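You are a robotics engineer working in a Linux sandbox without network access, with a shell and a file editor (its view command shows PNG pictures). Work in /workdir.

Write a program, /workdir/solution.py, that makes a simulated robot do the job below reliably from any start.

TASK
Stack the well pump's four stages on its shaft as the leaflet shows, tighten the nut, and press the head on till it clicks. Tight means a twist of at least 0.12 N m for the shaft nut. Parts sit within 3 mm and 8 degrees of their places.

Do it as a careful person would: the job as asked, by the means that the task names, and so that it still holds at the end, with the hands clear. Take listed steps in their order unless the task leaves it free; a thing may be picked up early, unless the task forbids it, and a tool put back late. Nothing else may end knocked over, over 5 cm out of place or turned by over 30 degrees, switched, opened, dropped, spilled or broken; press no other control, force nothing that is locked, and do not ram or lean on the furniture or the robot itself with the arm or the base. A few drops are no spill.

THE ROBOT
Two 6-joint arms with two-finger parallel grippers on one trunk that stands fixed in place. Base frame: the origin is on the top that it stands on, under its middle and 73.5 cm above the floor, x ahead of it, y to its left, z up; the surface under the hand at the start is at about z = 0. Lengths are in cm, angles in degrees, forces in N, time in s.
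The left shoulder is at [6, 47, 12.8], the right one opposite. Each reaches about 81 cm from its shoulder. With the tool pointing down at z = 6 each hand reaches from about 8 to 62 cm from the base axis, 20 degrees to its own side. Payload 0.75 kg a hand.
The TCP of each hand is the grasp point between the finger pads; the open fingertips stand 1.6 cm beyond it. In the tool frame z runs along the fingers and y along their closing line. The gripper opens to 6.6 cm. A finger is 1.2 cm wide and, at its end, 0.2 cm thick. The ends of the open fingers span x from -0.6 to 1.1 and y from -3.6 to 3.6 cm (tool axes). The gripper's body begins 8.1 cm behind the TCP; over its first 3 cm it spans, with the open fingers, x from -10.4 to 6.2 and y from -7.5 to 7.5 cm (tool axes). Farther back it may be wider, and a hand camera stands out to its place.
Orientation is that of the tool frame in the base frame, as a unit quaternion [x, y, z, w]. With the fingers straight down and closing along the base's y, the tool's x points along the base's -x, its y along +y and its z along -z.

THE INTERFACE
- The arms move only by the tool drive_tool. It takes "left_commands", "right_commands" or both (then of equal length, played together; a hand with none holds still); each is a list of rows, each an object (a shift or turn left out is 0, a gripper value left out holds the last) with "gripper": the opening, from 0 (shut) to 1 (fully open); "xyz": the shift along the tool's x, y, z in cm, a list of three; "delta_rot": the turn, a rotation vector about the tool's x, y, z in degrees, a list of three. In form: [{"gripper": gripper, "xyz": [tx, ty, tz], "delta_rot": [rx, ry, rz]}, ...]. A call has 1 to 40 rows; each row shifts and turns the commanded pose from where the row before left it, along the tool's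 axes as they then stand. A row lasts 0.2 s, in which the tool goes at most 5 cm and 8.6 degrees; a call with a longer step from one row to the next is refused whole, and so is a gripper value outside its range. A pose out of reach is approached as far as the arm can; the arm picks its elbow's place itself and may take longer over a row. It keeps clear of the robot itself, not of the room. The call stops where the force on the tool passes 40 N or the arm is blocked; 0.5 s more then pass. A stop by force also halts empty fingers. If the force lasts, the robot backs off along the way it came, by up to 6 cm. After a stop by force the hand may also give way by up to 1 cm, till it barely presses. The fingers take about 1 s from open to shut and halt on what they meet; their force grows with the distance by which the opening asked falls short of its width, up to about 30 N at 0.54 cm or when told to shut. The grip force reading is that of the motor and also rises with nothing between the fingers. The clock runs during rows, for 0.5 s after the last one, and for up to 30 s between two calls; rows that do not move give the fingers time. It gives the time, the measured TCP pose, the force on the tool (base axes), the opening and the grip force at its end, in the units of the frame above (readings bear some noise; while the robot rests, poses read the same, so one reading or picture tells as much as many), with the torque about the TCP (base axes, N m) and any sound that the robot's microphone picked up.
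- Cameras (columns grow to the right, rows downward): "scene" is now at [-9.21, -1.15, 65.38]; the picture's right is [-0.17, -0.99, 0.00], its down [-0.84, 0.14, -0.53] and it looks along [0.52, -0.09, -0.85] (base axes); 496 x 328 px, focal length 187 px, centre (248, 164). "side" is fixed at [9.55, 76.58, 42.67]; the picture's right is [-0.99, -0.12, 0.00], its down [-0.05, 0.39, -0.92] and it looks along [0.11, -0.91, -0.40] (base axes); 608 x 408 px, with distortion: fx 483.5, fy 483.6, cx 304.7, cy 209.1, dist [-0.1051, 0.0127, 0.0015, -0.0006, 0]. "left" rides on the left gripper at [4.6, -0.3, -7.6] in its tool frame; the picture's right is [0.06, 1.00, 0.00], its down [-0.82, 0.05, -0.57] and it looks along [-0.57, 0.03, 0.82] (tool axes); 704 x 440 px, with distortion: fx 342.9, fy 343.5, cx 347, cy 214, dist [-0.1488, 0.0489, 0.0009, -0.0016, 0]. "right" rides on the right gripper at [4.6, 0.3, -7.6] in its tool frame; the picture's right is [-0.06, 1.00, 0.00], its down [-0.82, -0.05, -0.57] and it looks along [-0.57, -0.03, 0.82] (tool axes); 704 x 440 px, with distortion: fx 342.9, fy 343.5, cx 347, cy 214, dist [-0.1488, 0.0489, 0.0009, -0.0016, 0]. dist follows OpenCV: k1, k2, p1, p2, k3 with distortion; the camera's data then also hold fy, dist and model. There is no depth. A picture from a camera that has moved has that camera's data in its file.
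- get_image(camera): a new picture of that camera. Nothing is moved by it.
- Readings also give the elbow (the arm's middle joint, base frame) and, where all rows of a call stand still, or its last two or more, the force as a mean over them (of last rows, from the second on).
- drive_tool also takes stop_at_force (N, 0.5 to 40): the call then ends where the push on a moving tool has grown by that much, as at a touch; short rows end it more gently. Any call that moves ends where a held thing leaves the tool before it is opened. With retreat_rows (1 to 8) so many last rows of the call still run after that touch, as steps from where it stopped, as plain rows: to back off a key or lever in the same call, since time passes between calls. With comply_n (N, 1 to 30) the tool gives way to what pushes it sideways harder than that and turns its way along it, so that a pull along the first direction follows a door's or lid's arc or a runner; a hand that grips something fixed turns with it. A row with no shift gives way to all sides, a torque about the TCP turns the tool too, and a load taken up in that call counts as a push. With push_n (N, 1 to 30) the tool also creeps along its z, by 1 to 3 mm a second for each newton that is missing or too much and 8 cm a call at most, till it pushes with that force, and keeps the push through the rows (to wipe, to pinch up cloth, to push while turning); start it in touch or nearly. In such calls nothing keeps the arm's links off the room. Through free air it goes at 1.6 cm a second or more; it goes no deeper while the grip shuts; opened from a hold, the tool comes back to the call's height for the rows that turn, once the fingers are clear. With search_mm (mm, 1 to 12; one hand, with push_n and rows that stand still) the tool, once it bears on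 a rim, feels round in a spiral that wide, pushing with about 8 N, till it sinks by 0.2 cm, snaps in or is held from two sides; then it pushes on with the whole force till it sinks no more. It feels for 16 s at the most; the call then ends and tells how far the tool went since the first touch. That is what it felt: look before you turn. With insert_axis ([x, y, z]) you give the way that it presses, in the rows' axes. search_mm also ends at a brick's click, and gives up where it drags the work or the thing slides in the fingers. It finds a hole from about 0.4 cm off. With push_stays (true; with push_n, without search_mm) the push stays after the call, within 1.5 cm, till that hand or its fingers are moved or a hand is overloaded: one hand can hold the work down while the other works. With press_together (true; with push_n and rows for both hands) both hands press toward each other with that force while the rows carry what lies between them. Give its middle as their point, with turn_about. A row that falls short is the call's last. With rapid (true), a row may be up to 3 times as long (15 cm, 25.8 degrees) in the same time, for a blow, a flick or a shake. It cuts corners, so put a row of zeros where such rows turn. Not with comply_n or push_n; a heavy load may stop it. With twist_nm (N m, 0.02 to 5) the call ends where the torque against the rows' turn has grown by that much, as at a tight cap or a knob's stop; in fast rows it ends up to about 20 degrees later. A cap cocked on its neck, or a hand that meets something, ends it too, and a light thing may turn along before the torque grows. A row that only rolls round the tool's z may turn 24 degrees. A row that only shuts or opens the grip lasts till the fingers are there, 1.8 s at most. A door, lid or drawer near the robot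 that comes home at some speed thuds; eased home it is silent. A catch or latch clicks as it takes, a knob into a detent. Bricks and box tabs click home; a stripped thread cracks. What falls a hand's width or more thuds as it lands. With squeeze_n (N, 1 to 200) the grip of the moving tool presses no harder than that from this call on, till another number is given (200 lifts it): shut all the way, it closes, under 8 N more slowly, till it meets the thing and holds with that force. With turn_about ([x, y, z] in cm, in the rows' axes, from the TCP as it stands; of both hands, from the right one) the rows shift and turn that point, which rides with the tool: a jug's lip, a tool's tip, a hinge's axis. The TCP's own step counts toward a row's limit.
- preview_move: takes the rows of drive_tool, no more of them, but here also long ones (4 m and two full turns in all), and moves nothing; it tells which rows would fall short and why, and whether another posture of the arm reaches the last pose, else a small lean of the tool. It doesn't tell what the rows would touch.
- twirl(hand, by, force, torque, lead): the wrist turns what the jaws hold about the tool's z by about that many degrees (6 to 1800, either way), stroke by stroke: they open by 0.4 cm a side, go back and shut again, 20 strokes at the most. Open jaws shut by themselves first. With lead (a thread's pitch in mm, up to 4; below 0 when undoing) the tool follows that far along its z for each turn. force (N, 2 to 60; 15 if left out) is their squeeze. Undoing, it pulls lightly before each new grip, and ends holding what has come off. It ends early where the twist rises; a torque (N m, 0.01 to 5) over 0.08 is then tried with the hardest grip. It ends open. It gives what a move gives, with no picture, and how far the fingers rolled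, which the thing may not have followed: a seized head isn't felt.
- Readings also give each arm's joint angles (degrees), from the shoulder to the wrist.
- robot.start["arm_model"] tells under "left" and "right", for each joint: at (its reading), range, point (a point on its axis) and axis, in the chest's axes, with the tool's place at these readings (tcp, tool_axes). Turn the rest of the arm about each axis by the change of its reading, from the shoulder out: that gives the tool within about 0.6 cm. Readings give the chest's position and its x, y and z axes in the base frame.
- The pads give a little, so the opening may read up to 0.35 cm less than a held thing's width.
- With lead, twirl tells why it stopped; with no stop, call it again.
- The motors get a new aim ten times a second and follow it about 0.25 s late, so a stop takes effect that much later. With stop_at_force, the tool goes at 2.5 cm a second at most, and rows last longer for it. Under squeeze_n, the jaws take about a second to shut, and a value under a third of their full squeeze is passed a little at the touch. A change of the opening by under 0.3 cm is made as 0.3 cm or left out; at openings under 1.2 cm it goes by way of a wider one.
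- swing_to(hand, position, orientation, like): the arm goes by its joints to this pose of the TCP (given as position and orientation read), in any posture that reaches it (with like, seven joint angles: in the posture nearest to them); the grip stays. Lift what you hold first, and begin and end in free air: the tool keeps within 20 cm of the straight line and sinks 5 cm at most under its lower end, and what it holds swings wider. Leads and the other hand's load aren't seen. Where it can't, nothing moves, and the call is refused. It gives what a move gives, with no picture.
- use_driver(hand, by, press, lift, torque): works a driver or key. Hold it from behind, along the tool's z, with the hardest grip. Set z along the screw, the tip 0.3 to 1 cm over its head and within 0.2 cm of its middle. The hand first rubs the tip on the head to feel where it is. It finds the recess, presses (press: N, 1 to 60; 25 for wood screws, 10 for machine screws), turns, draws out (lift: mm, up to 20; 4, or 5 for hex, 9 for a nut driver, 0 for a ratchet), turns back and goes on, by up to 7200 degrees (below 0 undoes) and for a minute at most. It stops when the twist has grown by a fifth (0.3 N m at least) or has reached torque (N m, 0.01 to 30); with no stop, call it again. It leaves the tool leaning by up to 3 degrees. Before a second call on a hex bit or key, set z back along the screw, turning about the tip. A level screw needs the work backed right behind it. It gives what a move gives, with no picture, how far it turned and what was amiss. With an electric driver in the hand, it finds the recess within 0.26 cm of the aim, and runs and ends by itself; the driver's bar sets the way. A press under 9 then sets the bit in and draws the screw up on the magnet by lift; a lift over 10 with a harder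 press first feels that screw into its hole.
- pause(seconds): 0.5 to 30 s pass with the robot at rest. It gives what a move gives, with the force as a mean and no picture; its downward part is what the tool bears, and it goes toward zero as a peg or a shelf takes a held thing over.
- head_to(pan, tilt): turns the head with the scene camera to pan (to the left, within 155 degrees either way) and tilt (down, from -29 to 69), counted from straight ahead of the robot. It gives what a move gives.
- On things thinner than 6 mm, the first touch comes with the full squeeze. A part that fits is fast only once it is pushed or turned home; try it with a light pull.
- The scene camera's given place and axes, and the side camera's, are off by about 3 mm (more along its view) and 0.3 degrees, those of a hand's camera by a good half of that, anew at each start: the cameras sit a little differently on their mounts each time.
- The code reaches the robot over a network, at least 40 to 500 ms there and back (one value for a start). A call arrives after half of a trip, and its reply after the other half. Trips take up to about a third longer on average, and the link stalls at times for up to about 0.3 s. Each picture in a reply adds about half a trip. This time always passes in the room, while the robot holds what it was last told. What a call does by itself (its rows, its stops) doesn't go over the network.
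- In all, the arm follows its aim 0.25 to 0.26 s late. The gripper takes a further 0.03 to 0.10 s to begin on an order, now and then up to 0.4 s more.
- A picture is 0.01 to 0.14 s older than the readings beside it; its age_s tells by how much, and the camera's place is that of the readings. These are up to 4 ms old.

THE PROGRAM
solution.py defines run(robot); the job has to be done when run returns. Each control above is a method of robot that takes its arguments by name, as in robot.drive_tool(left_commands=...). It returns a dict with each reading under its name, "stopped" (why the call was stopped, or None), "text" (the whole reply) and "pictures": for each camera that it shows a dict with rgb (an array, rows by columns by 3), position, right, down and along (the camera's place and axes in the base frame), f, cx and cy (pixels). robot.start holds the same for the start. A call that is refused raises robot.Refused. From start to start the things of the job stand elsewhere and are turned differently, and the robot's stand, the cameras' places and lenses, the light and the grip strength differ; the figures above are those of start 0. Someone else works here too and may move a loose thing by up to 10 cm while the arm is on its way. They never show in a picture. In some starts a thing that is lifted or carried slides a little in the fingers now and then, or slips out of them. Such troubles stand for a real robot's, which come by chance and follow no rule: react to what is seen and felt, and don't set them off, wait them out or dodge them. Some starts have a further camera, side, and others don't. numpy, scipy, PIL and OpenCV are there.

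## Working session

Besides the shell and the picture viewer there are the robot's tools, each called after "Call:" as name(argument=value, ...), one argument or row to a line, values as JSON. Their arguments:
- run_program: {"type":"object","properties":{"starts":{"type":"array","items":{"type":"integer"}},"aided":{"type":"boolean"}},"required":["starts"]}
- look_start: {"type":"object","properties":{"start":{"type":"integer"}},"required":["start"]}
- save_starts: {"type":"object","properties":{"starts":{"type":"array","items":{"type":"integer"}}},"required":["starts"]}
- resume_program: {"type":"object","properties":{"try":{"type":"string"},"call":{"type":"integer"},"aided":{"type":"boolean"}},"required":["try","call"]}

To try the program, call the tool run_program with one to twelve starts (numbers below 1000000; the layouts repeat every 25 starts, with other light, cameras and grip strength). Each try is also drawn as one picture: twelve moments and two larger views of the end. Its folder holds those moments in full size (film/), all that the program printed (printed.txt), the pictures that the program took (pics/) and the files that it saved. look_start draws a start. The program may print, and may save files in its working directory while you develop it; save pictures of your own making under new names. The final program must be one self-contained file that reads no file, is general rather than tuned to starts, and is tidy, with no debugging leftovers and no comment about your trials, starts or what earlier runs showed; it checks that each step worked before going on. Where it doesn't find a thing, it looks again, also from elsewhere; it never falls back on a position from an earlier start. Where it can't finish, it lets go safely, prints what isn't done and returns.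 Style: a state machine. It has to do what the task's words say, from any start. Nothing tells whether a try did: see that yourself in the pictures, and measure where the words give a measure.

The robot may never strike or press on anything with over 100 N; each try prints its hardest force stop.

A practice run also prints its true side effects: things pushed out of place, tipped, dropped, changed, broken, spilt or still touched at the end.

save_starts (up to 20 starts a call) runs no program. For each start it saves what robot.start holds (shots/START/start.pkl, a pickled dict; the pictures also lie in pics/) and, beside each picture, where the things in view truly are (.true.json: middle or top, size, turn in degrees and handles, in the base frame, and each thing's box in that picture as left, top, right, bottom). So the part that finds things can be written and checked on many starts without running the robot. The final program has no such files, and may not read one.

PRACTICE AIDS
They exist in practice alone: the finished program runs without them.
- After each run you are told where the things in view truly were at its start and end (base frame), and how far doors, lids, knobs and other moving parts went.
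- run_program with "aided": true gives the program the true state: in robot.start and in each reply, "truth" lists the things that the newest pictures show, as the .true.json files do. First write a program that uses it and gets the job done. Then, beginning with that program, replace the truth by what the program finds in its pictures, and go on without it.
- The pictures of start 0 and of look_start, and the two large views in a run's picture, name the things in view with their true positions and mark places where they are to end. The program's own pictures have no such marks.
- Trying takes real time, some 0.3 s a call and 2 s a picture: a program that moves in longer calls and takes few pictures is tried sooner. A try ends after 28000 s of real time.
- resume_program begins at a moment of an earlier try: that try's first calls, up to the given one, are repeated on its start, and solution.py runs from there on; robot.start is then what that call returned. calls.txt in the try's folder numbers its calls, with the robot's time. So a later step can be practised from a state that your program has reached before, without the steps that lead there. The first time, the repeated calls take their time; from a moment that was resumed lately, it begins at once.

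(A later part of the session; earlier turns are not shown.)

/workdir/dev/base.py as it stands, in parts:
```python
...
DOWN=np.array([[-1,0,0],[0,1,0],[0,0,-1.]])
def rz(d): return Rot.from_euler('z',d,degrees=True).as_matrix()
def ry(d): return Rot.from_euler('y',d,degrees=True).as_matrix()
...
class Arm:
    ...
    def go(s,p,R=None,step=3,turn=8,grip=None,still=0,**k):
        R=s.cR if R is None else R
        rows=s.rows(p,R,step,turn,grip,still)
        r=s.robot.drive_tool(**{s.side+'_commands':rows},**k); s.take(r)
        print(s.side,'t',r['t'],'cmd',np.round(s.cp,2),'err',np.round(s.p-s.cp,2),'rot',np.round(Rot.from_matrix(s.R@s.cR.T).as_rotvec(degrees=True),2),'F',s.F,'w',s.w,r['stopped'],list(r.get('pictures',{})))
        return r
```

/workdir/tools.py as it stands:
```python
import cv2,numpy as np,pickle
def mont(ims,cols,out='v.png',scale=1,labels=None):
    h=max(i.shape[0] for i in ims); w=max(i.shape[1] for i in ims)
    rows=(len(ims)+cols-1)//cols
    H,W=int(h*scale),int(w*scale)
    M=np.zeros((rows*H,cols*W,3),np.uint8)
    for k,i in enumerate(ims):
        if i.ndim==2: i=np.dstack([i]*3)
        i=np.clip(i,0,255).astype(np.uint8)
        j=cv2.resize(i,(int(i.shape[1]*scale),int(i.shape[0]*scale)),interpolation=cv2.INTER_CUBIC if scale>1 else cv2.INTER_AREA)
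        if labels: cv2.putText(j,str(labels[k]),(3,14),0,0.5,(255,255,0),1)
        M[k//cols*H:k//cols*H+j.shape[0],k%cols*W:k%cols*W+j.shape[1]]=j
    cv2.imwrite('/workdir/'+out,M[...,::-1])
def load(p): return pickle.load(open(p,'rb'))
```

View /workdir/v.png

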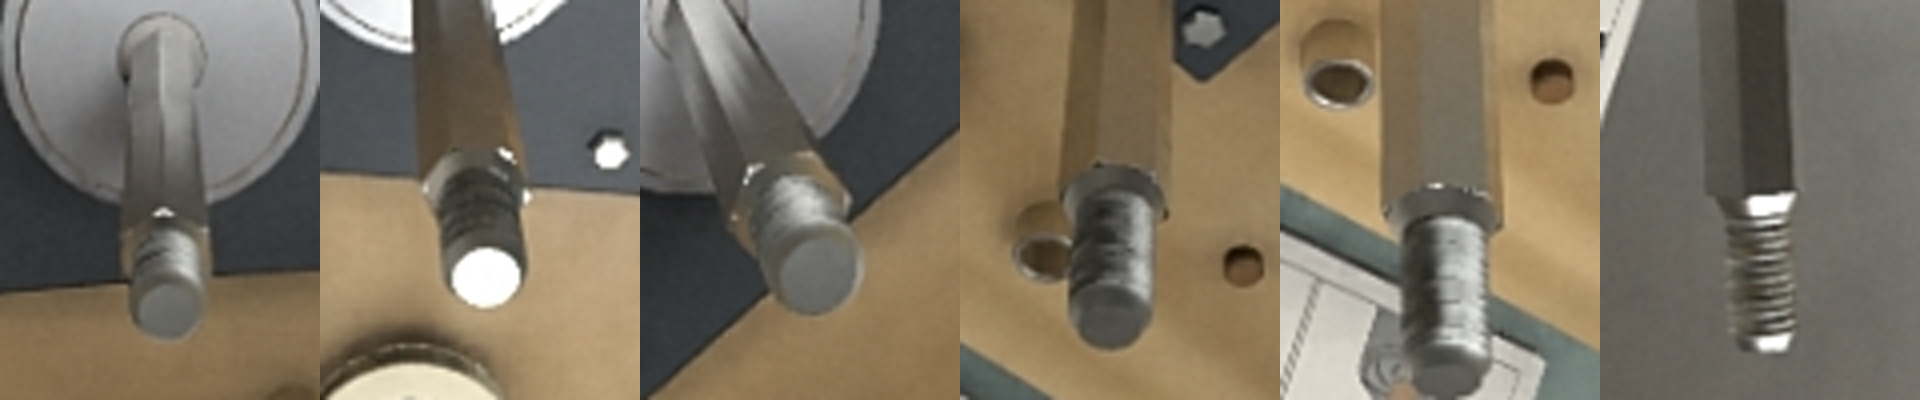

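View /workdir/v2.png

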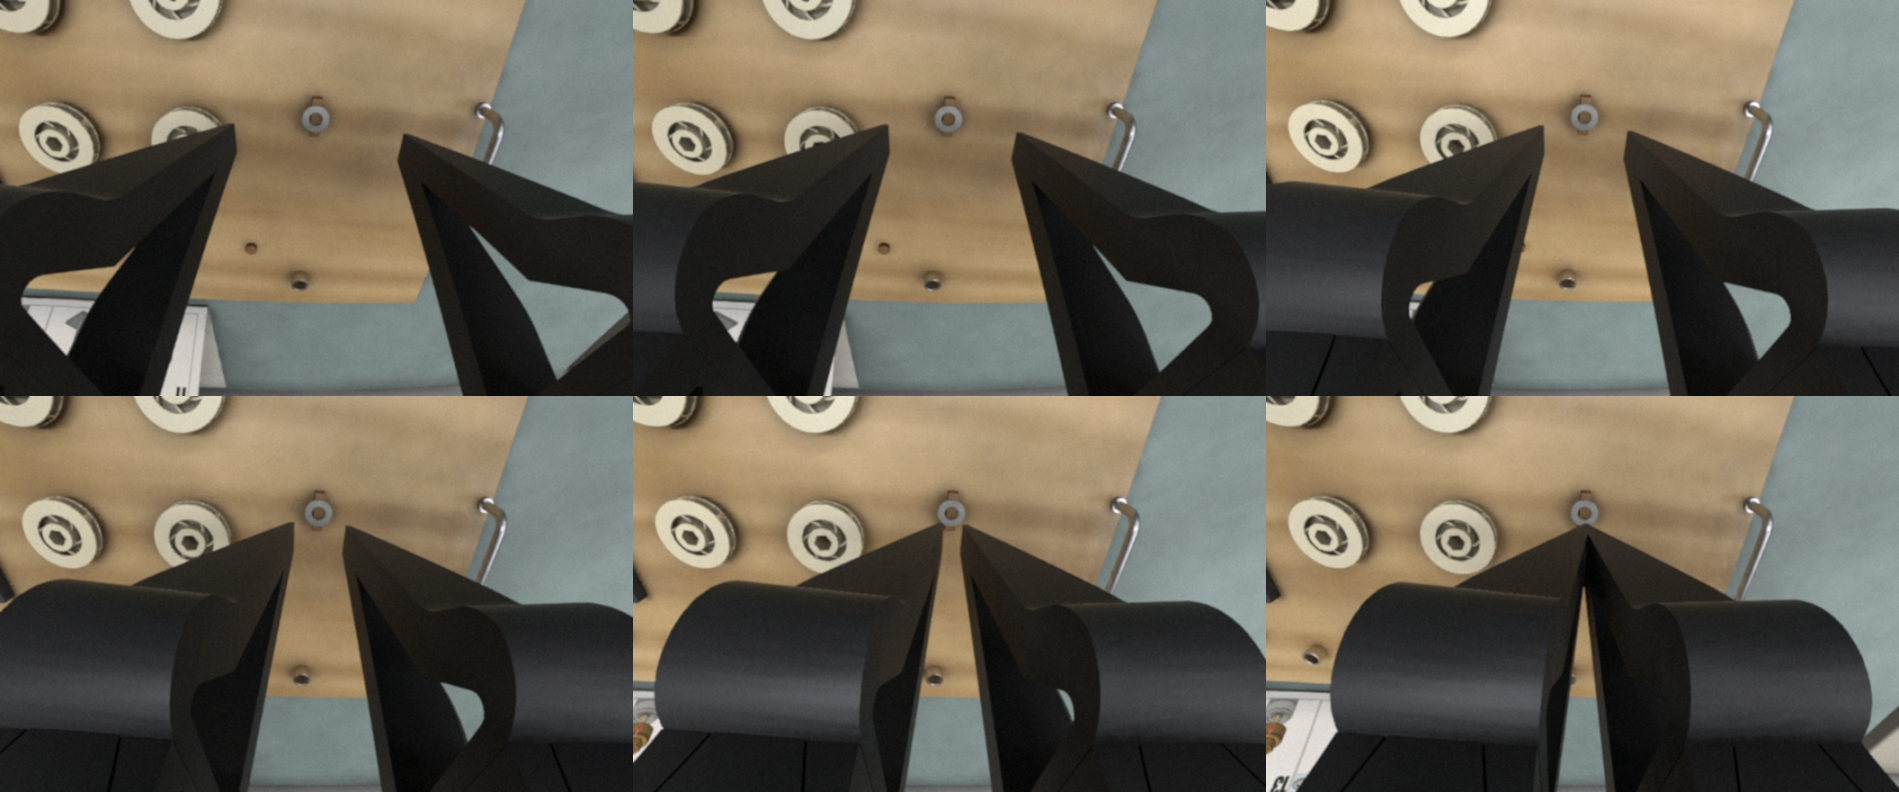

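```bash
cd /workdir; cat > kin.py <<'E'
import numpy as np
from scipy.spatial.transform import Rotation as Rot
def rv(v): return Rot.from_rotvec(v).as_matrix()
class Kin:
    def __init__(s,start,side):
        m=start['arm_model'][side]; k=[0,1,3,4,5,6]
        c=np.array([0,0,12.8])
        s.at=np.radians(m['at'])[k]; s.pt=np.array(m['point'])[k]+c; s.ax=np.array(m['axis'])[k]; s.ax/=np.linalg.norm(s.ax,axis=1)[:,None]
        s.tcp=np.array(m['tcp'])+c; U,_,V=np.linalg.svd(np.array(m['tool_axes']).T); s.R=U@V
    def fk(s,q,jac=False):
        R=np.eye(3); t=np.zeros(3); A=[];P=[]
        for a,p,d in zip(s.ax,s.pt,q-s.at):
            A.append(R@a); P.append(R@p+t)
            r=rv(a*d); t=R@(p-r@p)+t; R=R@r
        p=R@s.tcp+t; R=R@s.R
        if jac:
            A=np.array(A);P=np.array(P)
            return p,R,np.vstack([np.cross(A,p-P).T,A.T]),A,P
        return p,R
    def ik(s,p,R,q):
        q=q.copy()
        for i in range(30):
            a,B,J,_,_=s.fk(q,True)
            e=np.r_[p-a,Rot.from_matrix(R@B.T).as_rotvec()]
            if np.abs(e).max()<1e-7: break
            q+=np.clip(np.linalg.solve(J,e),-.3,.3)
        return q
def joints(r,side): return np.radians(r[side+'_joint angles'])[[0,1,3,4,5,6]]
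E
python3 - <<'E'
from tools import *; from kin import *
np.set_printoptions(precision=3,suppress=True,linewidth=200)
L=load('runs/004_start0/log.pkl'); st=load('shots/0/start.pkl')
for l in L[:30:2]:
    K=Kin(st,l['side']); q=joints(l['r'],l['side']); p,R=K.fk(q)
    P=np.array(l['r'][l['side']+'_position']); Q=Rot.from_quat(l['r'][l['side']+'_orientation']).as_matrix()
    pic=l['pic']; C=np.array([pic['right'],pic['down'],pic['along']]).T
    print(l['side'],p-P,Rot.from_matrix(R@Q.T).as_rotvec(degrees=True),Q.T@(pic['position']-P),Rot.from_matrix(Q.T@C).as_rotvec(degrees=True),pic['age_s'])
for s in range(0,40,3):
    st=load(f'shots/{s}/start.pkl'); o=[]
    for side in('left','right'):
        K=Kin(st,side); pic=st['pictures'][side]; C=np.array([pic['right'],pic['down'],pic['along']]).T
        o+=[K.R.T@(pic['position']-K.tcp),Rot.from_matrix(K.R.T@C).as_rotvec(degrees=True)]
    print(s,*o,pic['f'],pic['cx'],pic['cy'],pic['dist'],st['left_gripper_width'])
E
```

```text
right [ 0.014 -0.056 -0.016] [-0.07   0.059 -0.059] [ 4.569  0.309 -7.587] [-26.777 -28.418  90.267] 0.022
right [ 0.036 -0.018  0.017] [-0.043 -0.086 -0.051] [ 4.625  0.193 -7.577] [-26.898 -28.486  90.25 ] 0.024
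right [ 0.051 -0.016 -0.016] [0.014 0.042 0.026] [ 4.582  0.2   -7.57 ] [-26.958 -28.427  90.267] 0.044
right [-0.007  0.022  0.026] [ 0.048 -0.01   0.074] [ 4.615  0.231 -7.532] [-26.922 -28.443  90.269] 0.035
right [-0.005 -0.046 -0.002] [-0.096 -0.1   -0.061] [ 4.601  0.27  -7.552] [-26.86  -28.604  90.229] 0.047
right [-0.023  0.016  0.001] [-0.046  0.041 -0.014] [ 4.575  0.316 -7.599] [-26.805 -28.473  90.232] 0.027
right [-0.012 -0.014  0.037] [ 0.039 -0.053  0.067] [ 4.606  0.306 -7.599] [-26.932 -28.404  90.219] 0.031
right [ 0.018 -0.011  0.024] [-0.058 -0.128  0.015] [ 4.555  0.32  -7.56 ] [-26.928 -28.543  90.232] 0.041
right [ 0.009 -0.029 -0.001] [-0.047  0.004 -0.048] [ 4.581  0.321 -7.599] [-26.862 -28.468  90.236] 0.041
right [-0.017 -0.018 -0.026] [ 0.06  -0.001  0.055] [ 4.575  0.305 -7.596] [-26.926 -28.366  90.299] 0.053
left [ 0.032 -0.016  0.04 ] [-0.075 -0.14   0.026] [ 4.651 -0.25  -7.603] [-28.122 -26.468  83.674] 0.036
left [-0.032  0.031 -0.011] [ 0.076  0.047 -0.022] [ 4.676 -0.241 -7.591] [-28.083 -26.316  83.7  ] 0.048
left [-0.016  0.009 -0.028] [0.09  0.046 0.016] [ 4.661 -0.271 -7.59 ] [-28.134 -26.317  83.706] 0.04
left [-0.031  0.036 -0.026] [0.046 0.082 0.018] [ 4.65  -0.255 -7.589] [-28.048 -26.381  83.654] 0.021
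left [-0.046  0.003  0.025] [-0.073 -0.028  0.041] [ 4.675 -0.22  -7.592] [-28.064 -26.436  83.616] 0.042
0 [ 4.67  -0.241 -7.6  ] [-28.102 -26.371  83.654] [ 4.559  0.309 -7.597] [-26.887 -28.447  90.229] 342.9 347.0 214.0 [-0.149  0.049  0.001 -0.002  0.   ] 6.59
3 [ 4.621 -0.258 -7.594] [-28.115 -26.437  83.556] [ 4.65   0.209 -7.586] [-26.894 -28.516  90.138] 342.9 347.0 214.0 [-0.149  0.049  0.001 -0.002  0.   ] 6.6
6 [ 4.642 -0.246 -7.602] [-28.127 -26.428  83.563] [ 4.553  0.264 -7.599] [-26.918 -28.531  90.151] 342.9 347.0 214.0 [-0.149  0.049  0.001 -0.002  0.   ] 6.6
9 [ 4.661 -0.257 -7.588] [-28.132 -26.429  83.521] [ 4.556  0.311 -7.601] [-26.917 -28.521  90.095] 342.9 347.0 214.0 [-0.149  0.049  0.001 -0.002  0.   ] 6.61
12 [ 4.683 -0.315 -7.588] [-27.993 -26.486  83.6  ] [ 4.706  0.311 -7.601] [-26.781 -28.582  90.185] 342.9 347.0 214.0 [-0.149  0.049  0.001 -0.002  0.   ] 6.6
15 [ 4.674 -0.301 -7.594] [-28.136 -26.514  83.484] [ 4.704  0.305 -7.605] [-26.939 -28.619  90.075] 342.9 347.0 214.0 [-0.149  0.049  0.001 -0.002  0.   ] 6.6
18 [ 4.608 -0.305 -7.575] [-28.065 -26.405  83.567] [ 4.702  0.201 -7.608] [-26.868 -28.496  90.177] 342.9 347.0 214.0 [-0.149  0.049  0.001 -0.002  0.   ] 6.6
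21 [ 4.606 -0.293 -7.578] [-28.089 -26.471  83.67 ] [ 4.715  0.239 -7.607] [-26.878 -28.567  90.259] 342.9 347.0 214.0 [-0.149  0.049  0.001 -0.002  0.   ] 6.61
24 [ 4.673 -0.256 -7.588] [-28.073 -26.431  83.679] [ 4.636  0.338 -7.608] [-26.87  -28.491  90.262] 342.9 347.0 214.0 [-0.149  0.049  0.001 -0.002  0.   ] 6.59
27 [ 4.603 -0.285 -7.609] [-28.05  -26.484  83.622] [ 4.674  0.183 -7.593] [-26.858 -28.534  90.215] 342.9 347.0 214.0 [-0.149  0.049  0.001 -0.002  0.   ] 6.61
30 [ 4.669 -0.232 -7.591] [-28.121 -26.365  83.705] [ 4.571  0.33  -7.597] [-26.899 -28.414  90.272] 342.9 347.0 214.0 [-0.149  0.049  0.001 -0.002  0.   ] 6.6
33 [ 4.671 -0.257 -7.614] [-28.073 -26.441  83.626] [ 4.586  0.331 -7.581] [-26.852 -28.513  90.211] 342.9 347.0 214.0 [-0.149  0.049  0.001 -0.002  0.   ] 6.6
36 [ 4.739 -0.239 -7.503] [-28.149 -26.386  83.667] [ 4.593  0.243 -7.606] [-26.917 -28.464  90.245] 342.9 347.0 214.0 [-0.149  0.049  0.001 -0.002  0.   ] 6.59
39 [ 4.694 -0.271 -7.608] [-28.139 -26.497  83.607] [ 4.618  0.349 -7.587] [-26.917 -28.576  90.192] 342.9 347.0 214.0 [-0.149  0.049  0.001 -0.002  0.   ] 6.6
```

```bash
cd /workdir; cat > ba0.py <<'E'
from tools import *; from kin import *
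from scipy.optimize import least_squares
np.set_printoptions(precision=2,suppress=True,linewidth=200)
L=load('runs/004_start0/log.pkl')
known=dict(i1=(25.2,4,3),i2=(25.2,13.2,3),i3=(34.4,4,3),i4=(34.4,13.2,3),s1=(44.7,-7.5,2.4),s2=(46.8,-2.2,2.4),s3=(45.4,10.1,2.4),s4=(47.7,21.4,2.4),w=(32.2,21.5,2.2),sp=(47.1,-21.1,3.8),d2=(34.5,-38.9,4),d1=(20.9,-15.3,4),d3=(46.6,-43,4),n=(24.9,-24.2,2.8))
ob=[dict(i3=(473,34),i4=(569,31),bnr=(245,6),bfr=(262,102),bfl=(382,97),cfr=(247,114),cfl=(394,108),s1=(349,144),s2=(397,157),tip=(318,113),base=(317,55),d2=(17,84),sp=(228,177)),
dict(i1=(1127,98),bfr=(855,48),bfl=(954,139),bnl=(1026,73),cfr=(836,48),cfl=(954,151),cnl=(1043,73),s1=(892,151),s2=(918,194),s3=(1000,246),s4=(1038,296),tip=(935,134),base=(941,60),sp=(755,76)),
dict(i3=(1579,214),i4=(1572,271),i1=(1661,218),i2=(1643,273),bfr=(1535,3),bnr=(1646,12),bfl=(1531,143),bnl=(1623,146),cfl=(1519,152),cnl=(1633,156),s1=(1473,100),s3=(1482,246),s4=(1474,303),w=(1584,307),tip=(1595,174),base=(1585,86),d1=(1769,37)),
dict(bnr=(253,443),bfr=(329,513),bfl=(436,419),cnr=(235,441),cfr=(328,528),cfl=(452,419),s1=(435,492),s2=(497,469),tip=(372,493),base=(345,433),sp=(339,599),d3=(216,684),n=(140,468)),
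dict(i3=(1040,496),i1=(1130,436),i2=(1159,500),bfl=(945,469),bnl=(1021,409),cfl=(944,485),cnl=(1041,408),s1=(881,484),s3=(990,569),s4=(1022,608),tip=(923,539),base=(929,410)),
dict(i3=(1676,412),i4=(1715,458),i2=(1807,418),w=(1753,477),s3=(1617,481),s4=(1650,519),s2=(1531,442),tip=(1555,506)),
dict(i3=(405,834),i4=(440,869),i2=(524,837),w=(477,886),s1=(243,827),s2=(272,859),s3=(350,890),s4=(379,917),tip=(305,973)),
dict(i3=(1041,856),i4=(1076,888),i2=(1163,860),i1=(1142,815),w=(1112,901),s1=(874,849),s2=(904,881),s3=(985,910),s4=(1016,935),tip=(941,1028),base=(930,819)),
dict(i3=(1682,894),i2=(1806,896),i1=(1795,860),s1=(1508,894),s2=(1540,916),s3=(1624,936),tip=(1580,1113),base=(1567,864),bfr=(1438,828),bnl=(1680,840),cfr=(1414,828),cnl=(1700,839))]
un=dict(tip=(34.4,-9.6,19),base=(34.4,-9.6,5),bnr=(30,-15,2),bfr=(39,-15,2),bnl=(30,-4,2),bfl=(39,-4,2),cnr=(29,-16,2),cfr=(40,-16,2),cnl=(29,-3,2),cfl=(40,-3,2))
names=list(un)
def proj(pic,R,p,X):
    c=(np.array(X,float)-p)@R
    K=np.array([[pic['f'],0,pic['cx']],[0,pic['fy'],pic['cy']],[0,0,1]])
    return cv2.projectPoints(c.reshape(-1,1,3),np.zeros(3),np.zeros(3),K,pic['dist'])[0].reshape(-1,2)
def res(x):
    P=dict(known); P.update(zip(names,x[54:].reshape(-1,3))); r=[]
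    for i,o in enumerate(ob):
        pic=L[i]['pic']; R=rv(x[i*6:i*6+3])@np.array([pic['right'],pic['down'],pic['along']]).T; p=pic['position']+x[i*6+3:i*6+6]
        uv=(np.array(list(o.values()))-[i%3*633,i//3*396])/0.9
        r.append((proj(pic,R,p,[P[k] for k in o])-uv).ravel())
    return np.concatenate(r)
s=least_squares(res,np.r_[np.zeros(54),np.ravel(list(un.values()))],loss='soft_l1')
print(np.std(s.fun),np.abs(s.fun).max())
for n,p in zip(names,s.x[54:].reshape(-1,3)): print(n,p)
for i in range(9): print(np.degrees(s.x[i*6:i*6+3]),s.x[i*6+3:i*6+6])
pickle.dump(s.x,open('ba0.pkl','wb'))
E
python3 ba0.py
```

```text
1.6548613436590867 9.01227617070029
tip [ 35.21 -10.14  18.47]
base [ 35.12 -10.09   5.45]
bnr [ 30.91 -15.75   3.36]
bfr [ 39.35 -15.69   3.22]
bnl [30.88 -4.29  3.1 ]
bfl [39.44 -4.21  3.22]
cnr [ 29.3  -18.84  -3.87]
cfr [ 40.43 -16.82   3.1 ]
cnl [29.78 -3.31  3.06]
cfl [40.64 -3.01  2.39]
[-0.3   0.31 -1.38] [ 0.56 -0.26  0.13]
[-0.53  0.28 -1.35] [ 0.29 -0.06  0.24]
[-0.64  0.39 -1.58] [-0.05 -0.05  0.12]
[-0.89 -0.11 -1.02] [ 0.36 -0.27  0.23]
[-0.19  0.38 -1.24] [ 0.15 -0.07  0.34]
[-0.32  0.23 -0.6 ] [ 0.01 -0.17  0.39]
[ 0.22  1.28 -0.84] [0.38 0.19 0.25]
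[-0.14  1.69 -0.97] [0.13 0.05 0.55]
[-0.16  1.48 -0.68] [0.41 0.26 0.54]
```

```bash
cd /workdir; cat > vis0.py <<'E'
import numpy as np, cv2
from scipy.spatial.transform import Rotation as Rot
def rv(v): return Rot.from_rotvec(v).as_matrix()
class View:
    def __init__(s,pic):
        s.pic=pic; s.rgb=pic['rgb']; s.f=np.array([pic['f'],pic.get('fy',pic['f'])]); s.c=np.array([pic['cx'],pic['cy']]); s.k=np.array(pic.get('dist',np.zeros(5)),float)
        s.R=np.array([pic['right'],pic['down'],pic['along']]).T; s.p=np.array(pic['position'],float)
        g=cv2.GaussianBlur(np.sqrt(s.rgb.astype(np.float32)/255),(0,0),0.7)
        gx=cv2.Scharr(g,-1,1,0)/32; gy=cv2.Scharr(g,-1,0,1)/32
        s.G=np.dstack([gx,gy])
    def pix(s,C):
        x=C[...,0]/C[...,2]; y=C[...,1]/C[...,2]; r=x*x+y*y; k=s.k
        g=1+r*(k[0]+r*(k[1]+r*k[4]))
        return np.stack([x*g+2*k[2]*x*y+k[3]*(r+2*x*x),y*g+k[2]*(r+2*y*y)+2*k[3]*x*y],-1)*s.f+s.c
    def proj(s,X,R=None,p=None):
        return s.pix((np.asarray(X,float)-(s.p if p is None else p))@(s.R if R is None else R))
    def strength(s,uv,n):
        sh=uv.shape[:-1]; m=uv.reshape(sh[0],-1,2).astype(np.float32)
        a=cv2.remap(s.G[...,:3].copy(),m,None,cv2.INTER_LINEAR).reshape(sh+(3,)); b=cv2.remap(s.G[...,3:].copy(),m,None,cv2.INTER_LINEAR).reshape(sh+(3,))
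        return np.linalg.norm(a*n[...,:1]+b*n[...,1:],axis=-1)
    def snap(s,uv,n,w):
        t=np.arange(-w-1,w+1.01,0.5)
        S=s.strength(uv[:,None]+t[None,:,None]*n[:,None],n[:,None]+0*t[None,:,None])
        pk=np.zeros_like(S); pk[:,2:-2]=S[:,2:-2]*(S[:,2:-2]>=S[:,1:-3])*(S[:,2:-2]>S[:,3:-1])
        i=np.clip(np.argmax(pk*np.exp(-t**2/(2*(0.7*w)**2)),1),2,len(t)-3); r=np.arange(len(i))
        a,b,c=S[r,i-2],S[r,i],S[r,i+2]
        d=t[i]+np.clip(0.5*(a-c)/np.minimum(a-2*b+c,-1e-6),-.5,.5)
        return d,pk[r,i]
def circle(c,r,n=48,a0=0,a1=360):
    a=np.radians(np.linspace(a0,a1,n,endpoint=False)); u=np.stack([np.cos(a),np.sin(a),0*a],1); t=np.stack([-np.sin(a),np.cos(a),0*a],1)
    return np.stack([np.array(c)+r*u,np.array(c)+r*u+0.01*t],1)
def seg(a,b,n=20):
    a=np.array(a,float);b=np.array(b,float); t=((np.arange(n)+.5)/n)[:,None]; P=a+(b-a)*t
    return np.stack([P,P+0.01*(b-a)/np.linalg.norm(b-a)],1)
def draw(v,uv,scale=3,box=None):
    im=v.rgb
    if box is None: box=(0,0,im.shape[1],im.shape[0])
    im=cv2.resize(im[box[1]:box[3],box[0]:box[2]],None,fx=scale,fy=scale,interpolation=cv2.INTER_CUBIC)
    for p in (uv-box[:2]+.5)*scale-.5:
        if np.all(np.abs(p)<1e4): cv2.circle(im,(int(p[0]*16),int(p[1]*16)),10,(255,0,0),-1,cv2.LINE_AA,4)
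    return im
E
cat > ba1.py <<'E'
from tools import *; from vis0 import *
from scipy.optimize import least_squares
np.set_printoptions(precision=3,suppress=True,linewidth=200)
L=load('runs/004_start0/log.pkl'); x0=load('ba0.pkl')
V=[View(l['pic']) for l in L[:9]]
g0=dict(px=35,py=-10,hx=5.5,hy=7,pz=2.4,bx=4.3,by=5.8,bz=2.8,br=.4,tz=18.5,tr=.32,basez=5.4,baser=2.75,ir=2.5,i2=1.5,spr=.8,cx=0,cy=0)
def model(g,cam):
    C=[]; P=np.array([g['px'],g['py'],0])
    for c in [(25.2,4,3),(25.2,13.2,3),(34.4,4,3),(34.4,13.2,3)]:
        a=np.degrees(np.arctan2(c[1]-cam[1],c[0]-cam[0]))
        C+=[circle(c,g['ir'],40),circle(c,g['i2'],24,a-90,a+90)]
    for c in [(44.7,-7.5,2.4),(46.8,-2.2,2.4),(45.4,10.1,2.4)]: C+=[circle(c,.8,8)]
    cs=[P+[a*g['hx'],b*g['hy'],g['pz']] for a,b in((1,1),(1,-1),(-1,-1),(-1,1))]
    for i in range(4): C.append(seg(cs[i],cs[(i+1)%4],24))
    for a,b in((1,1),(1,-1),(-1,-1),(-1,1)): C.append(circle(P+[a*g['bx'],b*g['by'],g['bz']],g['br'],12))
    C.append(circle(P+[0,0,g['tz']],g['tr'],24)); C.append(circle(P+[0,0,g['basez']],g['baser'],40))
    return np.concatenate(C)
def pr(x):
    g=dict(zip(g0,x[54:])); out=[]
    for i,v in enumerate(V):
        U=v.proj(model(g,v.p),rv(x[i*6:i*6+3])@v.R,v.p+x[i*6+3:i*6+6])+[g['cx']*0,g['cy']*0]; out.append(U)
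    return out
x=np.r_[x0[:54],list(g0.values())]
for w in (6,4,3,2,2,1.5):
    T=[]
    for v,U in zip(V,pr(x)):
        n=U[:,1]-U[:,0]; n=n[:,::-1]*[1,-1]/np.linalg.norm(n,axis=1)[:,None]
        d,s=v.snap(U[:,0],n,w); T.append((U[:,0]+d[:,None]*n,n,(s>0.015)*1.))
    f=lambda x:np.concatenate([((U[:,0]-t)*n).sum(1)*m for U,(t,n,m) in zip(pr(x),T)]+[(x[54:]-list(g0.values()))*.1])
    s=least_squares(f,x,loss='cauchy',f_scale=w/4,max_nfev=15); x=s.x
    print(np.median(np.abs(s.fun[s.fun!=0])),{k:round(float(a),2) for k,a in zip(g0,x[54:])})
for i in range(9): print(np.degrees(x[i*6:i*6+3]),x[i*6+3:i*6+6])
pickle.dump(x,open('ba1.pkl','wb'))
U=pr(x); mont([draw(V[i],U[i][:,0],2.2,(200,0,620,340)) for i in (1,2,4,8)],2)
E
python3 ba1.py
```

```text
0.3512088668669765 {'px': 35.17, 'py': -10.01, 'hx': 5.5, 'hy': 7.0, 'pz': 2.57, 'bx': 4.3, 'by': 5.83, 'bz': 2.84, 'br': 0.34, 'tz': 18.42, 'tr': 0.33, 'basez': 5.55, 'baser': 2.95, 'ir': 2.5, 'i2': 1.48, 'spr': 0.8, 'cx': 0.0, 'cy': 0.0}
0.2601829485333428 {'px': 35.17, 'py': -10.03, 'hx': 5.5, 'hy': 6.99, 'pz': 2.62, 'bx': 4.29, 'by': 5.8, 'bz': 3.02, 'br': 0.35, 'tz': 18.44, 'tr': 0.35, 'basez': 5.56, 'baser': 2.98, 'ir': 2.5, 'i2': 1.49, 'spr': 0.8, 'cx': 0.0, 'cy': 0.0}
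0.23214303704798372 {'px': 35.17, 'py': -10.03, 'hx': 5.5, 'hy': 6.99, 'pz': 2.63, 'bx': 4.28, 'by': 5.79, 'bz': 3.08, 'br': 0.37, 'tz': 18.45, 'tr': 0.35, 'basez': 5.56, 'baser': 2.98, 'ir': 2.5, 'i2': 1.49, 'spr': 0.8, 'cx': 0.0, 'cy': 0.0}
0.2080802654695253 {'px': 35.17, 'py': -10.03, 'hx': 5.5, 'hy': 6.99, 'pz': 2.63, 'bx': 4.28, 'by': 5.79, 'bz': 3.08, 'br': 0.37, 'tz': 18.46, 'tr': 0.35, 'basez': 5.55, 'baser': 2.98, 'ir': 2.5, 'i2': 1.49, 'spr': 0.8, 'cx': 0.0, 'cy': 0.0}
0.20183978064162092 {'px': 35.18, 'py': -10.02, 'hx': 5.5, 'hy': 6.99, 'pz': 2.62, 'bx': 4.28, 'by': 5.79, 'bz': 3.08, 'br': 0.37, 'tz': 18.45, 'tr': 0.36, 'basez': 5.54, 'baser': 2.98, 'ir': 2.5, 'i2': 1.49, 'spr': 0.8, 'cx': 0.0, 'cy': 0.0}
0.18302066062846248 {'px': 35.18, 'py': -10.03, 'hx': 5.51, 'hy': 7.0, 'pz': 2.62, 'bx': 4.28, 'by': 5.79, 'bz': 3.09, 'br': 0.36, 'tz': 18.45, 'tr': 0.37, 'basez': 5.55, 'baser': 2.98, 'ir': 2.5, 'i2': 1.49, 'spr': 0.8, 'cx': 0.0, 'cy': 0.0}
[-0.974 -0.277 -1.547] [0.273 0.074 0.298]
[-0.716 -0.132 -1.433] [0.117 0.048 0.294]
[-0.766 -0.072 -1.464] [-0.17  -0.015  0.355]
[-0.986 -0.413 -1.406] [ 0.276 -0.158  0.224]
[-0.469  0.15  -1.247] [0.079 0.095 0.333]
[-0.108  0.472 -0.965] [0.021 0.014 0.289]
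[-0.053  0.664 -0.626] [0.186 0.076 0.271]
[-0.085  0.644 -0.642] [0.092 0.083 0.312]
[-0.235  0.985 -0.575] [0.202 0.132 0.428]
```

View /workdir/v.png

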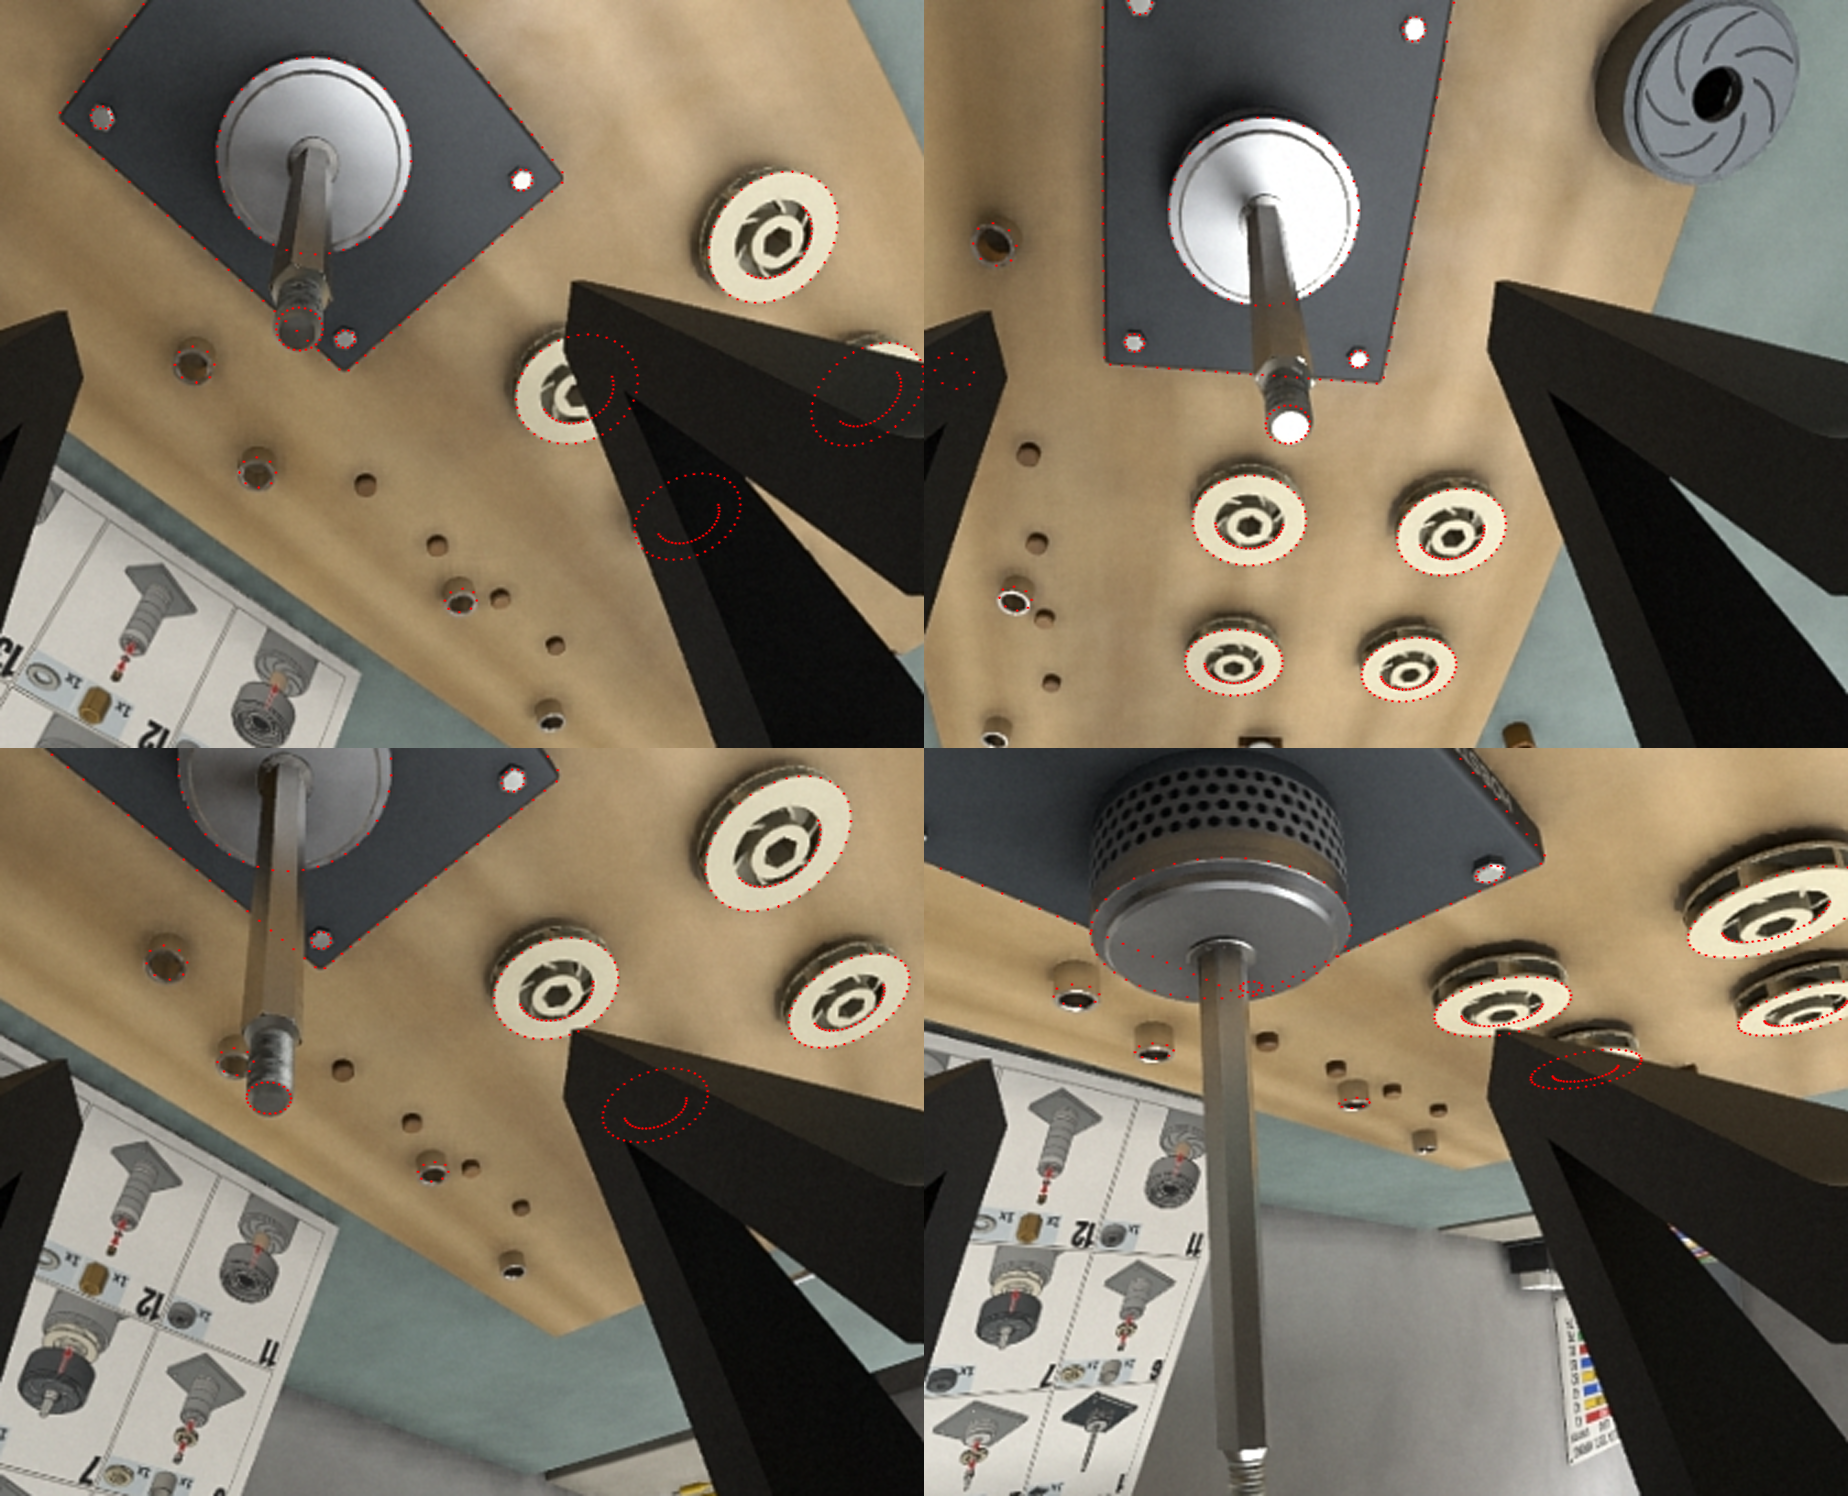

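```bash
cd /workdir
cat > dev/e3.py <<'E'
LOG=[]; MOV=[]
def shot(robot,A,name):
    r=robot.get_image(camera=A.side)
    LOG.append(dict(name=name,side=A.side,r={k:v for k,v in A.r.items() if k not in('pictures','text')},pic=r['pictures'][A.side],cp=A.cp.copy(),cR=A.cR.copy()))
def reach(A,p,R):
    sh=np.array([6,47 if A.side=='left' else -47,12.8])
    return np.linalg.norm(np.array(p)-20*R[:,2]-sh)<59.3
def mv(A,p,R,**k):
    n=max(np.linalg.norm(np.array(p)-A.cp)/3,np.linalg.norm(Rot.from_matrix(A.cR.T@R).as_rotvec(degrees=True))/8)
    A.go(p,R,**k)
    MOV.append(dict(side=A.side,r={k:v for k,v in A.r.items() if k not in('pictures','text')},cp=A.cp.copy(),cR=A.cR.copy()))
def run(robot):
    rng=np.random.default_rng(1)
    T=robot.start['truth']; T=T['things'] if isinstance(T,dict) else T
    y0=min(t['centre'][1] for t in T if t['name']=='stage impeller')-14
    R=Arm(robot,'right'); L=Arm(robot,'left')
    for A,sg in ((R,-1),(L,1)):
        mv(A,[A.cp[0],A.cp[1]+sg*3,26],DOWN); mv(A,[30,sg*45,26],DOWN)
    for A,sg in ((R,-1),(L,1)):
        n=0
        while n<26:
            p=np.array([rng.uniform(22,42),y0+rng.uniform(-22,26),26.]); low=rng.uniform()<.5 and abs(p[1]-y0)>19
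            rad=np.degrees(np.arctan2(p[1]-sg*47,p[0]-6)); yaw=rad+rng.uniform(-60,60); t=rng.uniform(0,40)
            Q=rz(yaw)@DOWN@ry(-t)
            aim=p+Q@np.array([-.25,0,.97])*24
            if not(reach(A,p,Q) and 22<aim[0]<44 and -14<aim[1]-y0<26): continue
            mv(A,p,Q,still=2); shot(robot,A,'hi'); n+=1
        if sg==1:
            for k in range(8):
                p=np.array([rng.uniform(24,36),y0+rng.uniform(22,28),26.]); Q=rz(rng.uniform(-80,-20))@DOWN@ry(-rng.uniform(0,30))
                if k==0: mv(A,p,Q)
                p[2]=rng.uniform(8,14); mv(A,p,Q,still=2); shot(robot,A,'lo')
            p=A.cp.copy(); Q=A.cR.copy()
            for d in [(.1,0,0)]*8+[(-.1,0,0)]*14+[(0,0,.2)]*8+[(0,0,-.2)]*12:
                p=p+d; mv(A,p,Q)
            for k in range(4): mv(A,p,Q,still=8)
            mv(A,[p[0],p[1],26],Q)
        mv(A,[30,sg*45,26],DOWN)
    pickle.dump((LOG,MOV,y0,T,{k:v for k,v in robot.start.items() if k!='pictures'}),open('log.pkl','wb'))
E
sed -i 's/^        print(s.side,/        if VERB: print(s.side,/; s/^DOWN=/VERB=False\nDOWN=/' dev/base.py
cat dev/base.py dev/e3.py > solution.py
```

```text
(no output)
```

Call:
run_program(
  starts=[1,4,6],
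  aided=true,
)

```text
start 1: the program ran to its end; ended at 250 s after 174 calls; force stops 0; side effects: none; picture: runs/005_start1/film.png
truly, at the start (base frame, cm): stage impeller middle [25.2, 4.0, 2.4], turned -90.0 degrees; steel spacer middle [47.9, 8.3, 1.8], turned 34.0 degrees; stage diffuser middle [19.8, -6.2, 2.6], turned -144.0 degrees; stage impeller middle [25.2, 13.2, 2.4], turned -78.0 degrees; steel spacer middle [47.0, -4.8, 1.8], turned -32.0 degrees; stage diffuser middle [21.2, -18.0, 2.6], turned -123.0 degrees; stage impeller middle [34.4, 4.0, 2.4], turned -66.0 degrees; steel spacer middle [52.6, -1.3, 0.6], turned 108.0 degrees; stage diffuser middle [40.9, -43.2, 2.6], turned -86.0 degrees; stage impeller middle [34.4, 13.2, 2.4], turned -54.0 degrees; steel spacer middle [52.8, 17.1, 0.6], turned 108.0 degrees; stage diffuser middle [31.2, -48.1, 2.6], turned -94.0 degrees; bronze bush middle [15.0, 25.1, 0.8], turned 120.0 degrees; bearing spider middle [46.1, -11.8, 2.5], turned -120.0 degrees; shaft washer middle [32.2, 21.5, 2.1], turned -90.0 degrees; shaft nut middle [29.0, -20.9, 2.0], turned -43.0 degrees
truly, at the end (base frame, cm): stage impeller middle [25.2, 4.0, 2.4], turned -90.0 degrees; steel spacer middle [47.9, 8.3, 1.8], turned 34.0 degrees; stage diffuser middle [19.8, -6.2, 2.6], turned -144.0 degrees; stage impeller middle [25.2, 13.2, 2.4], turned -78.0 degrees; steel spacer middle [47.0, -4.8, 1.8], turned -32.0 degrees; stage diffuser middle [21.2, -18.0, 2.6], turned -123.0 degrees; stage impeller middle [34.4, 4.0, 2.4], turned -66.0 degrees; steel spacer middle [52.6, -1.3, 0.6], turned 108.0 degrees; stage diffuser middle [40.9, -43.2, 2.6], turned -86.0 degrees; stage impeller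 middle [34.4, 13.2, 2.4], turned -54.0 degrees; steel spacer middle [52.8, 17.1, 0.6], turned 108.0 degrees; stage diffuser middle [31.2, -48.1, 2.6], turned -94.0 degrees; bronze bush middle [15.0, 25.1, 0.8], turned 120.0 degrees; bearing spider middle [46.1, -11.8, 2.5], turned -120.0 degrees; shaft washer middle [32.2, 21.5, 2.1], turned -90.0 degrees; shaft nut middle [29.0, -20.9, 2.0], turned -43.0 degrees

start 4: the program ran to its end; ended at 228 s after 174 calls; force stops 0; side effects: none; picture: runs/005_start4/film.png
truly, at the start (base frame, cm): stage impeller middle [25.2, 14.0, 2.4], turned -90.0 degrees; steel spacer middle [50.1, 21.8, 1.8], turned 165.0 degrees; stage diffuser middle [19.3, 5.5, 2.6], turned -32.0 degrees; stage impeller middle [25.2, 23.2, 2.4], turned -78.0 degrees; steel spacer middle [46.7, -0.1, 1.8], turned 31.0 degrees; stage diffuser middle [29.4, -27.5, 2.6], turned -41.0 degrees; stage impeller middle [34.4, 14.0, 2.4], turned -66.0 degrees; steel spacer middle [43.9, 3.8, 1.8], turned -135.0 degrees; stage diffuser middle [36.5, -17.7, 2.6], turned 112.0 degrees; stage impeller middle [34.4, 23.2, 2.4], turned -54.0 degrees; steel spacer middle [39.3, 38.7, 1.8], turned -20.0 degrees; stage diffuser middle [43.3, -32.4, 2.6], turned 161.0 degrees; bronze bush middle [21.1, 38.9, 2.0], turned 127.0 degrees; bearing spider middle [45.6, -6.5, 2.5], turned -172.0 degrees; shaft washer middle [32.2, 31.5, 2.1], turned -90.0 degrees; shaft nut middle [26.7, -14.0, 2.0], turned 70.0 degrees
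truly, at the end (base frame, cm): stage impeller middle [25.2, 14.0, 2.4], turned -90.0 degrees; steel spacer middle [50.1, 21.8, 1.8], turned 165.0 degrees; stage diffuser middle [19.3, 5.5, 2.6], turned -32.0 degrees; stage impeller middle [25.2, 23.2, 2.4], turned -78.0 degrees; steel spacer middle [46.7, -0.1, 1.8], turned 31.0 degrees; stage diffuser middle [29.4, -27.5, 2.6], turned -41.0 degrees; stage impeller middle [34.4, 14.0, 2.4], turned -66.0 degrees; steel spacer middle [43.9, 3.8, 1.8], turned -135.0 degrees; stage diffuser middle [36.5, -17.7, 2.6], turned 112.0 degrees; stage impeller middle [34.4, 23.2, 2.4], turned -54.0 degrees; steel spacer middle [39.3, 38.7, 1.8], turned -20.0 degrees; stage diffuser middle [43.3, -32.4, 2.6], turned 161.0 degrees; bronze bush middle [21.1, 38.9, 2.0], turned 127.0 degrees; bearing spider middle [45.6, -6.5, 2.5], turned -172.0 degrees; shaft washer middle [32.2, 31.5, 2.1], turned -90.0 degrees; shaft nut middle [26.7, -14.0, 2.0], turned 70.0 degrees

start 6: the program ran to its end; ended at 206 s after 174 calls; force stops 0; side effects: none; picture: runs/005_start6/film.png
truly, at the start (base frame, cm): stage impeller middle [25.2, 19.0, 2.4], turned -90.0 degrees; steel spacer middle [51.0, -1.0, 1.8], turned -87.0 degrees; stage diffuser middle [14.8, -4.9, 1.4], turned 124.0 degrees; stage impeller middle [25.2, 28.2, 2.4], turned -78.0 degrees; steel spacer middle [48.1, 12.3, 1.8], turned -126.0 degrees; stage diffuser middle [25.5, -32.9, 2.6], turned 53.0 degrees; stage impeller middle [34.4, 19.0, 2.4], turned -66.0 degrees; steel spacer middle [47.4, 22.7, 1.8], turned -65.0 degrees; stage diffuser middle [35.7, -32.5, 2.6], turned 117.0 degrees; stage impeller middle [34.4, 28.2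, 2.4], turned -54.0 degrees; steel spacer middle [39.8, 43.1, 1.8], turned -153.0 degrees; stage diffuser middle [34.5, -10.1, 2.6], turned 15.0 degrees; bronze bush middle [19.5, 43.7, 2.0], turned 163.0 degrees; bearing spider middle [45.5, -4.0, 2.5], turned -93.0 degrees; shaft washer middle [32.2, 36.5, 2.1], turned -90.0 degrees; shaft nut middle [19.8, 3.5, 2.0], turned -175.0 degrees
truly, at the end (base frame, cm): stage impeller middle [25.2, 19.0, 2.4], turned -90.0 degrees; steel spacer middle [51.0, -1.0, 1.8], turned -87.0 degrees; stage diffuser middle [14.8, -4.9, 1.4], turned 124.0 degrees; stage impeller middle [25.2, 28.2, 2.4], turned -78.0 degrees; steel spacer middle [48.1, 12.3, 1.8], turned -126.0 degrees; stage diffuser middle [25.5, -32.9, 2.6], turned 53.0 degrees; stage impeller middle [34.4, 19.0, 2.4], turned -66.0 degrees; steel spacer middle [47.4, 22.7, 1.8], turned -65.0 degrees; stage diffuser middle [35.7, -32.5, 2.6], turned 117.0 degrees; stage impeller middle [34.4, 28.2, 2.4], turned -54.0 degrees; steel spacer middle [39.8, 43.1, 1.8], turned -153.0 degrees; stage diffuser middle [34.5, -10.1, 2.6], turned 15.0 degrees; bronze bush middle [19.5, 43.7, 2.0], turned 163.0 degrees; bearing spider middle [45.5, -4.0, 2.5], turned -93.0 degrees; shaft washer middle [32.2, 36.5, 2.1], turned -90.0 degrees; shaft nut middle [19.8, 3.5, 2.0], turned -175.0 degrees
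```

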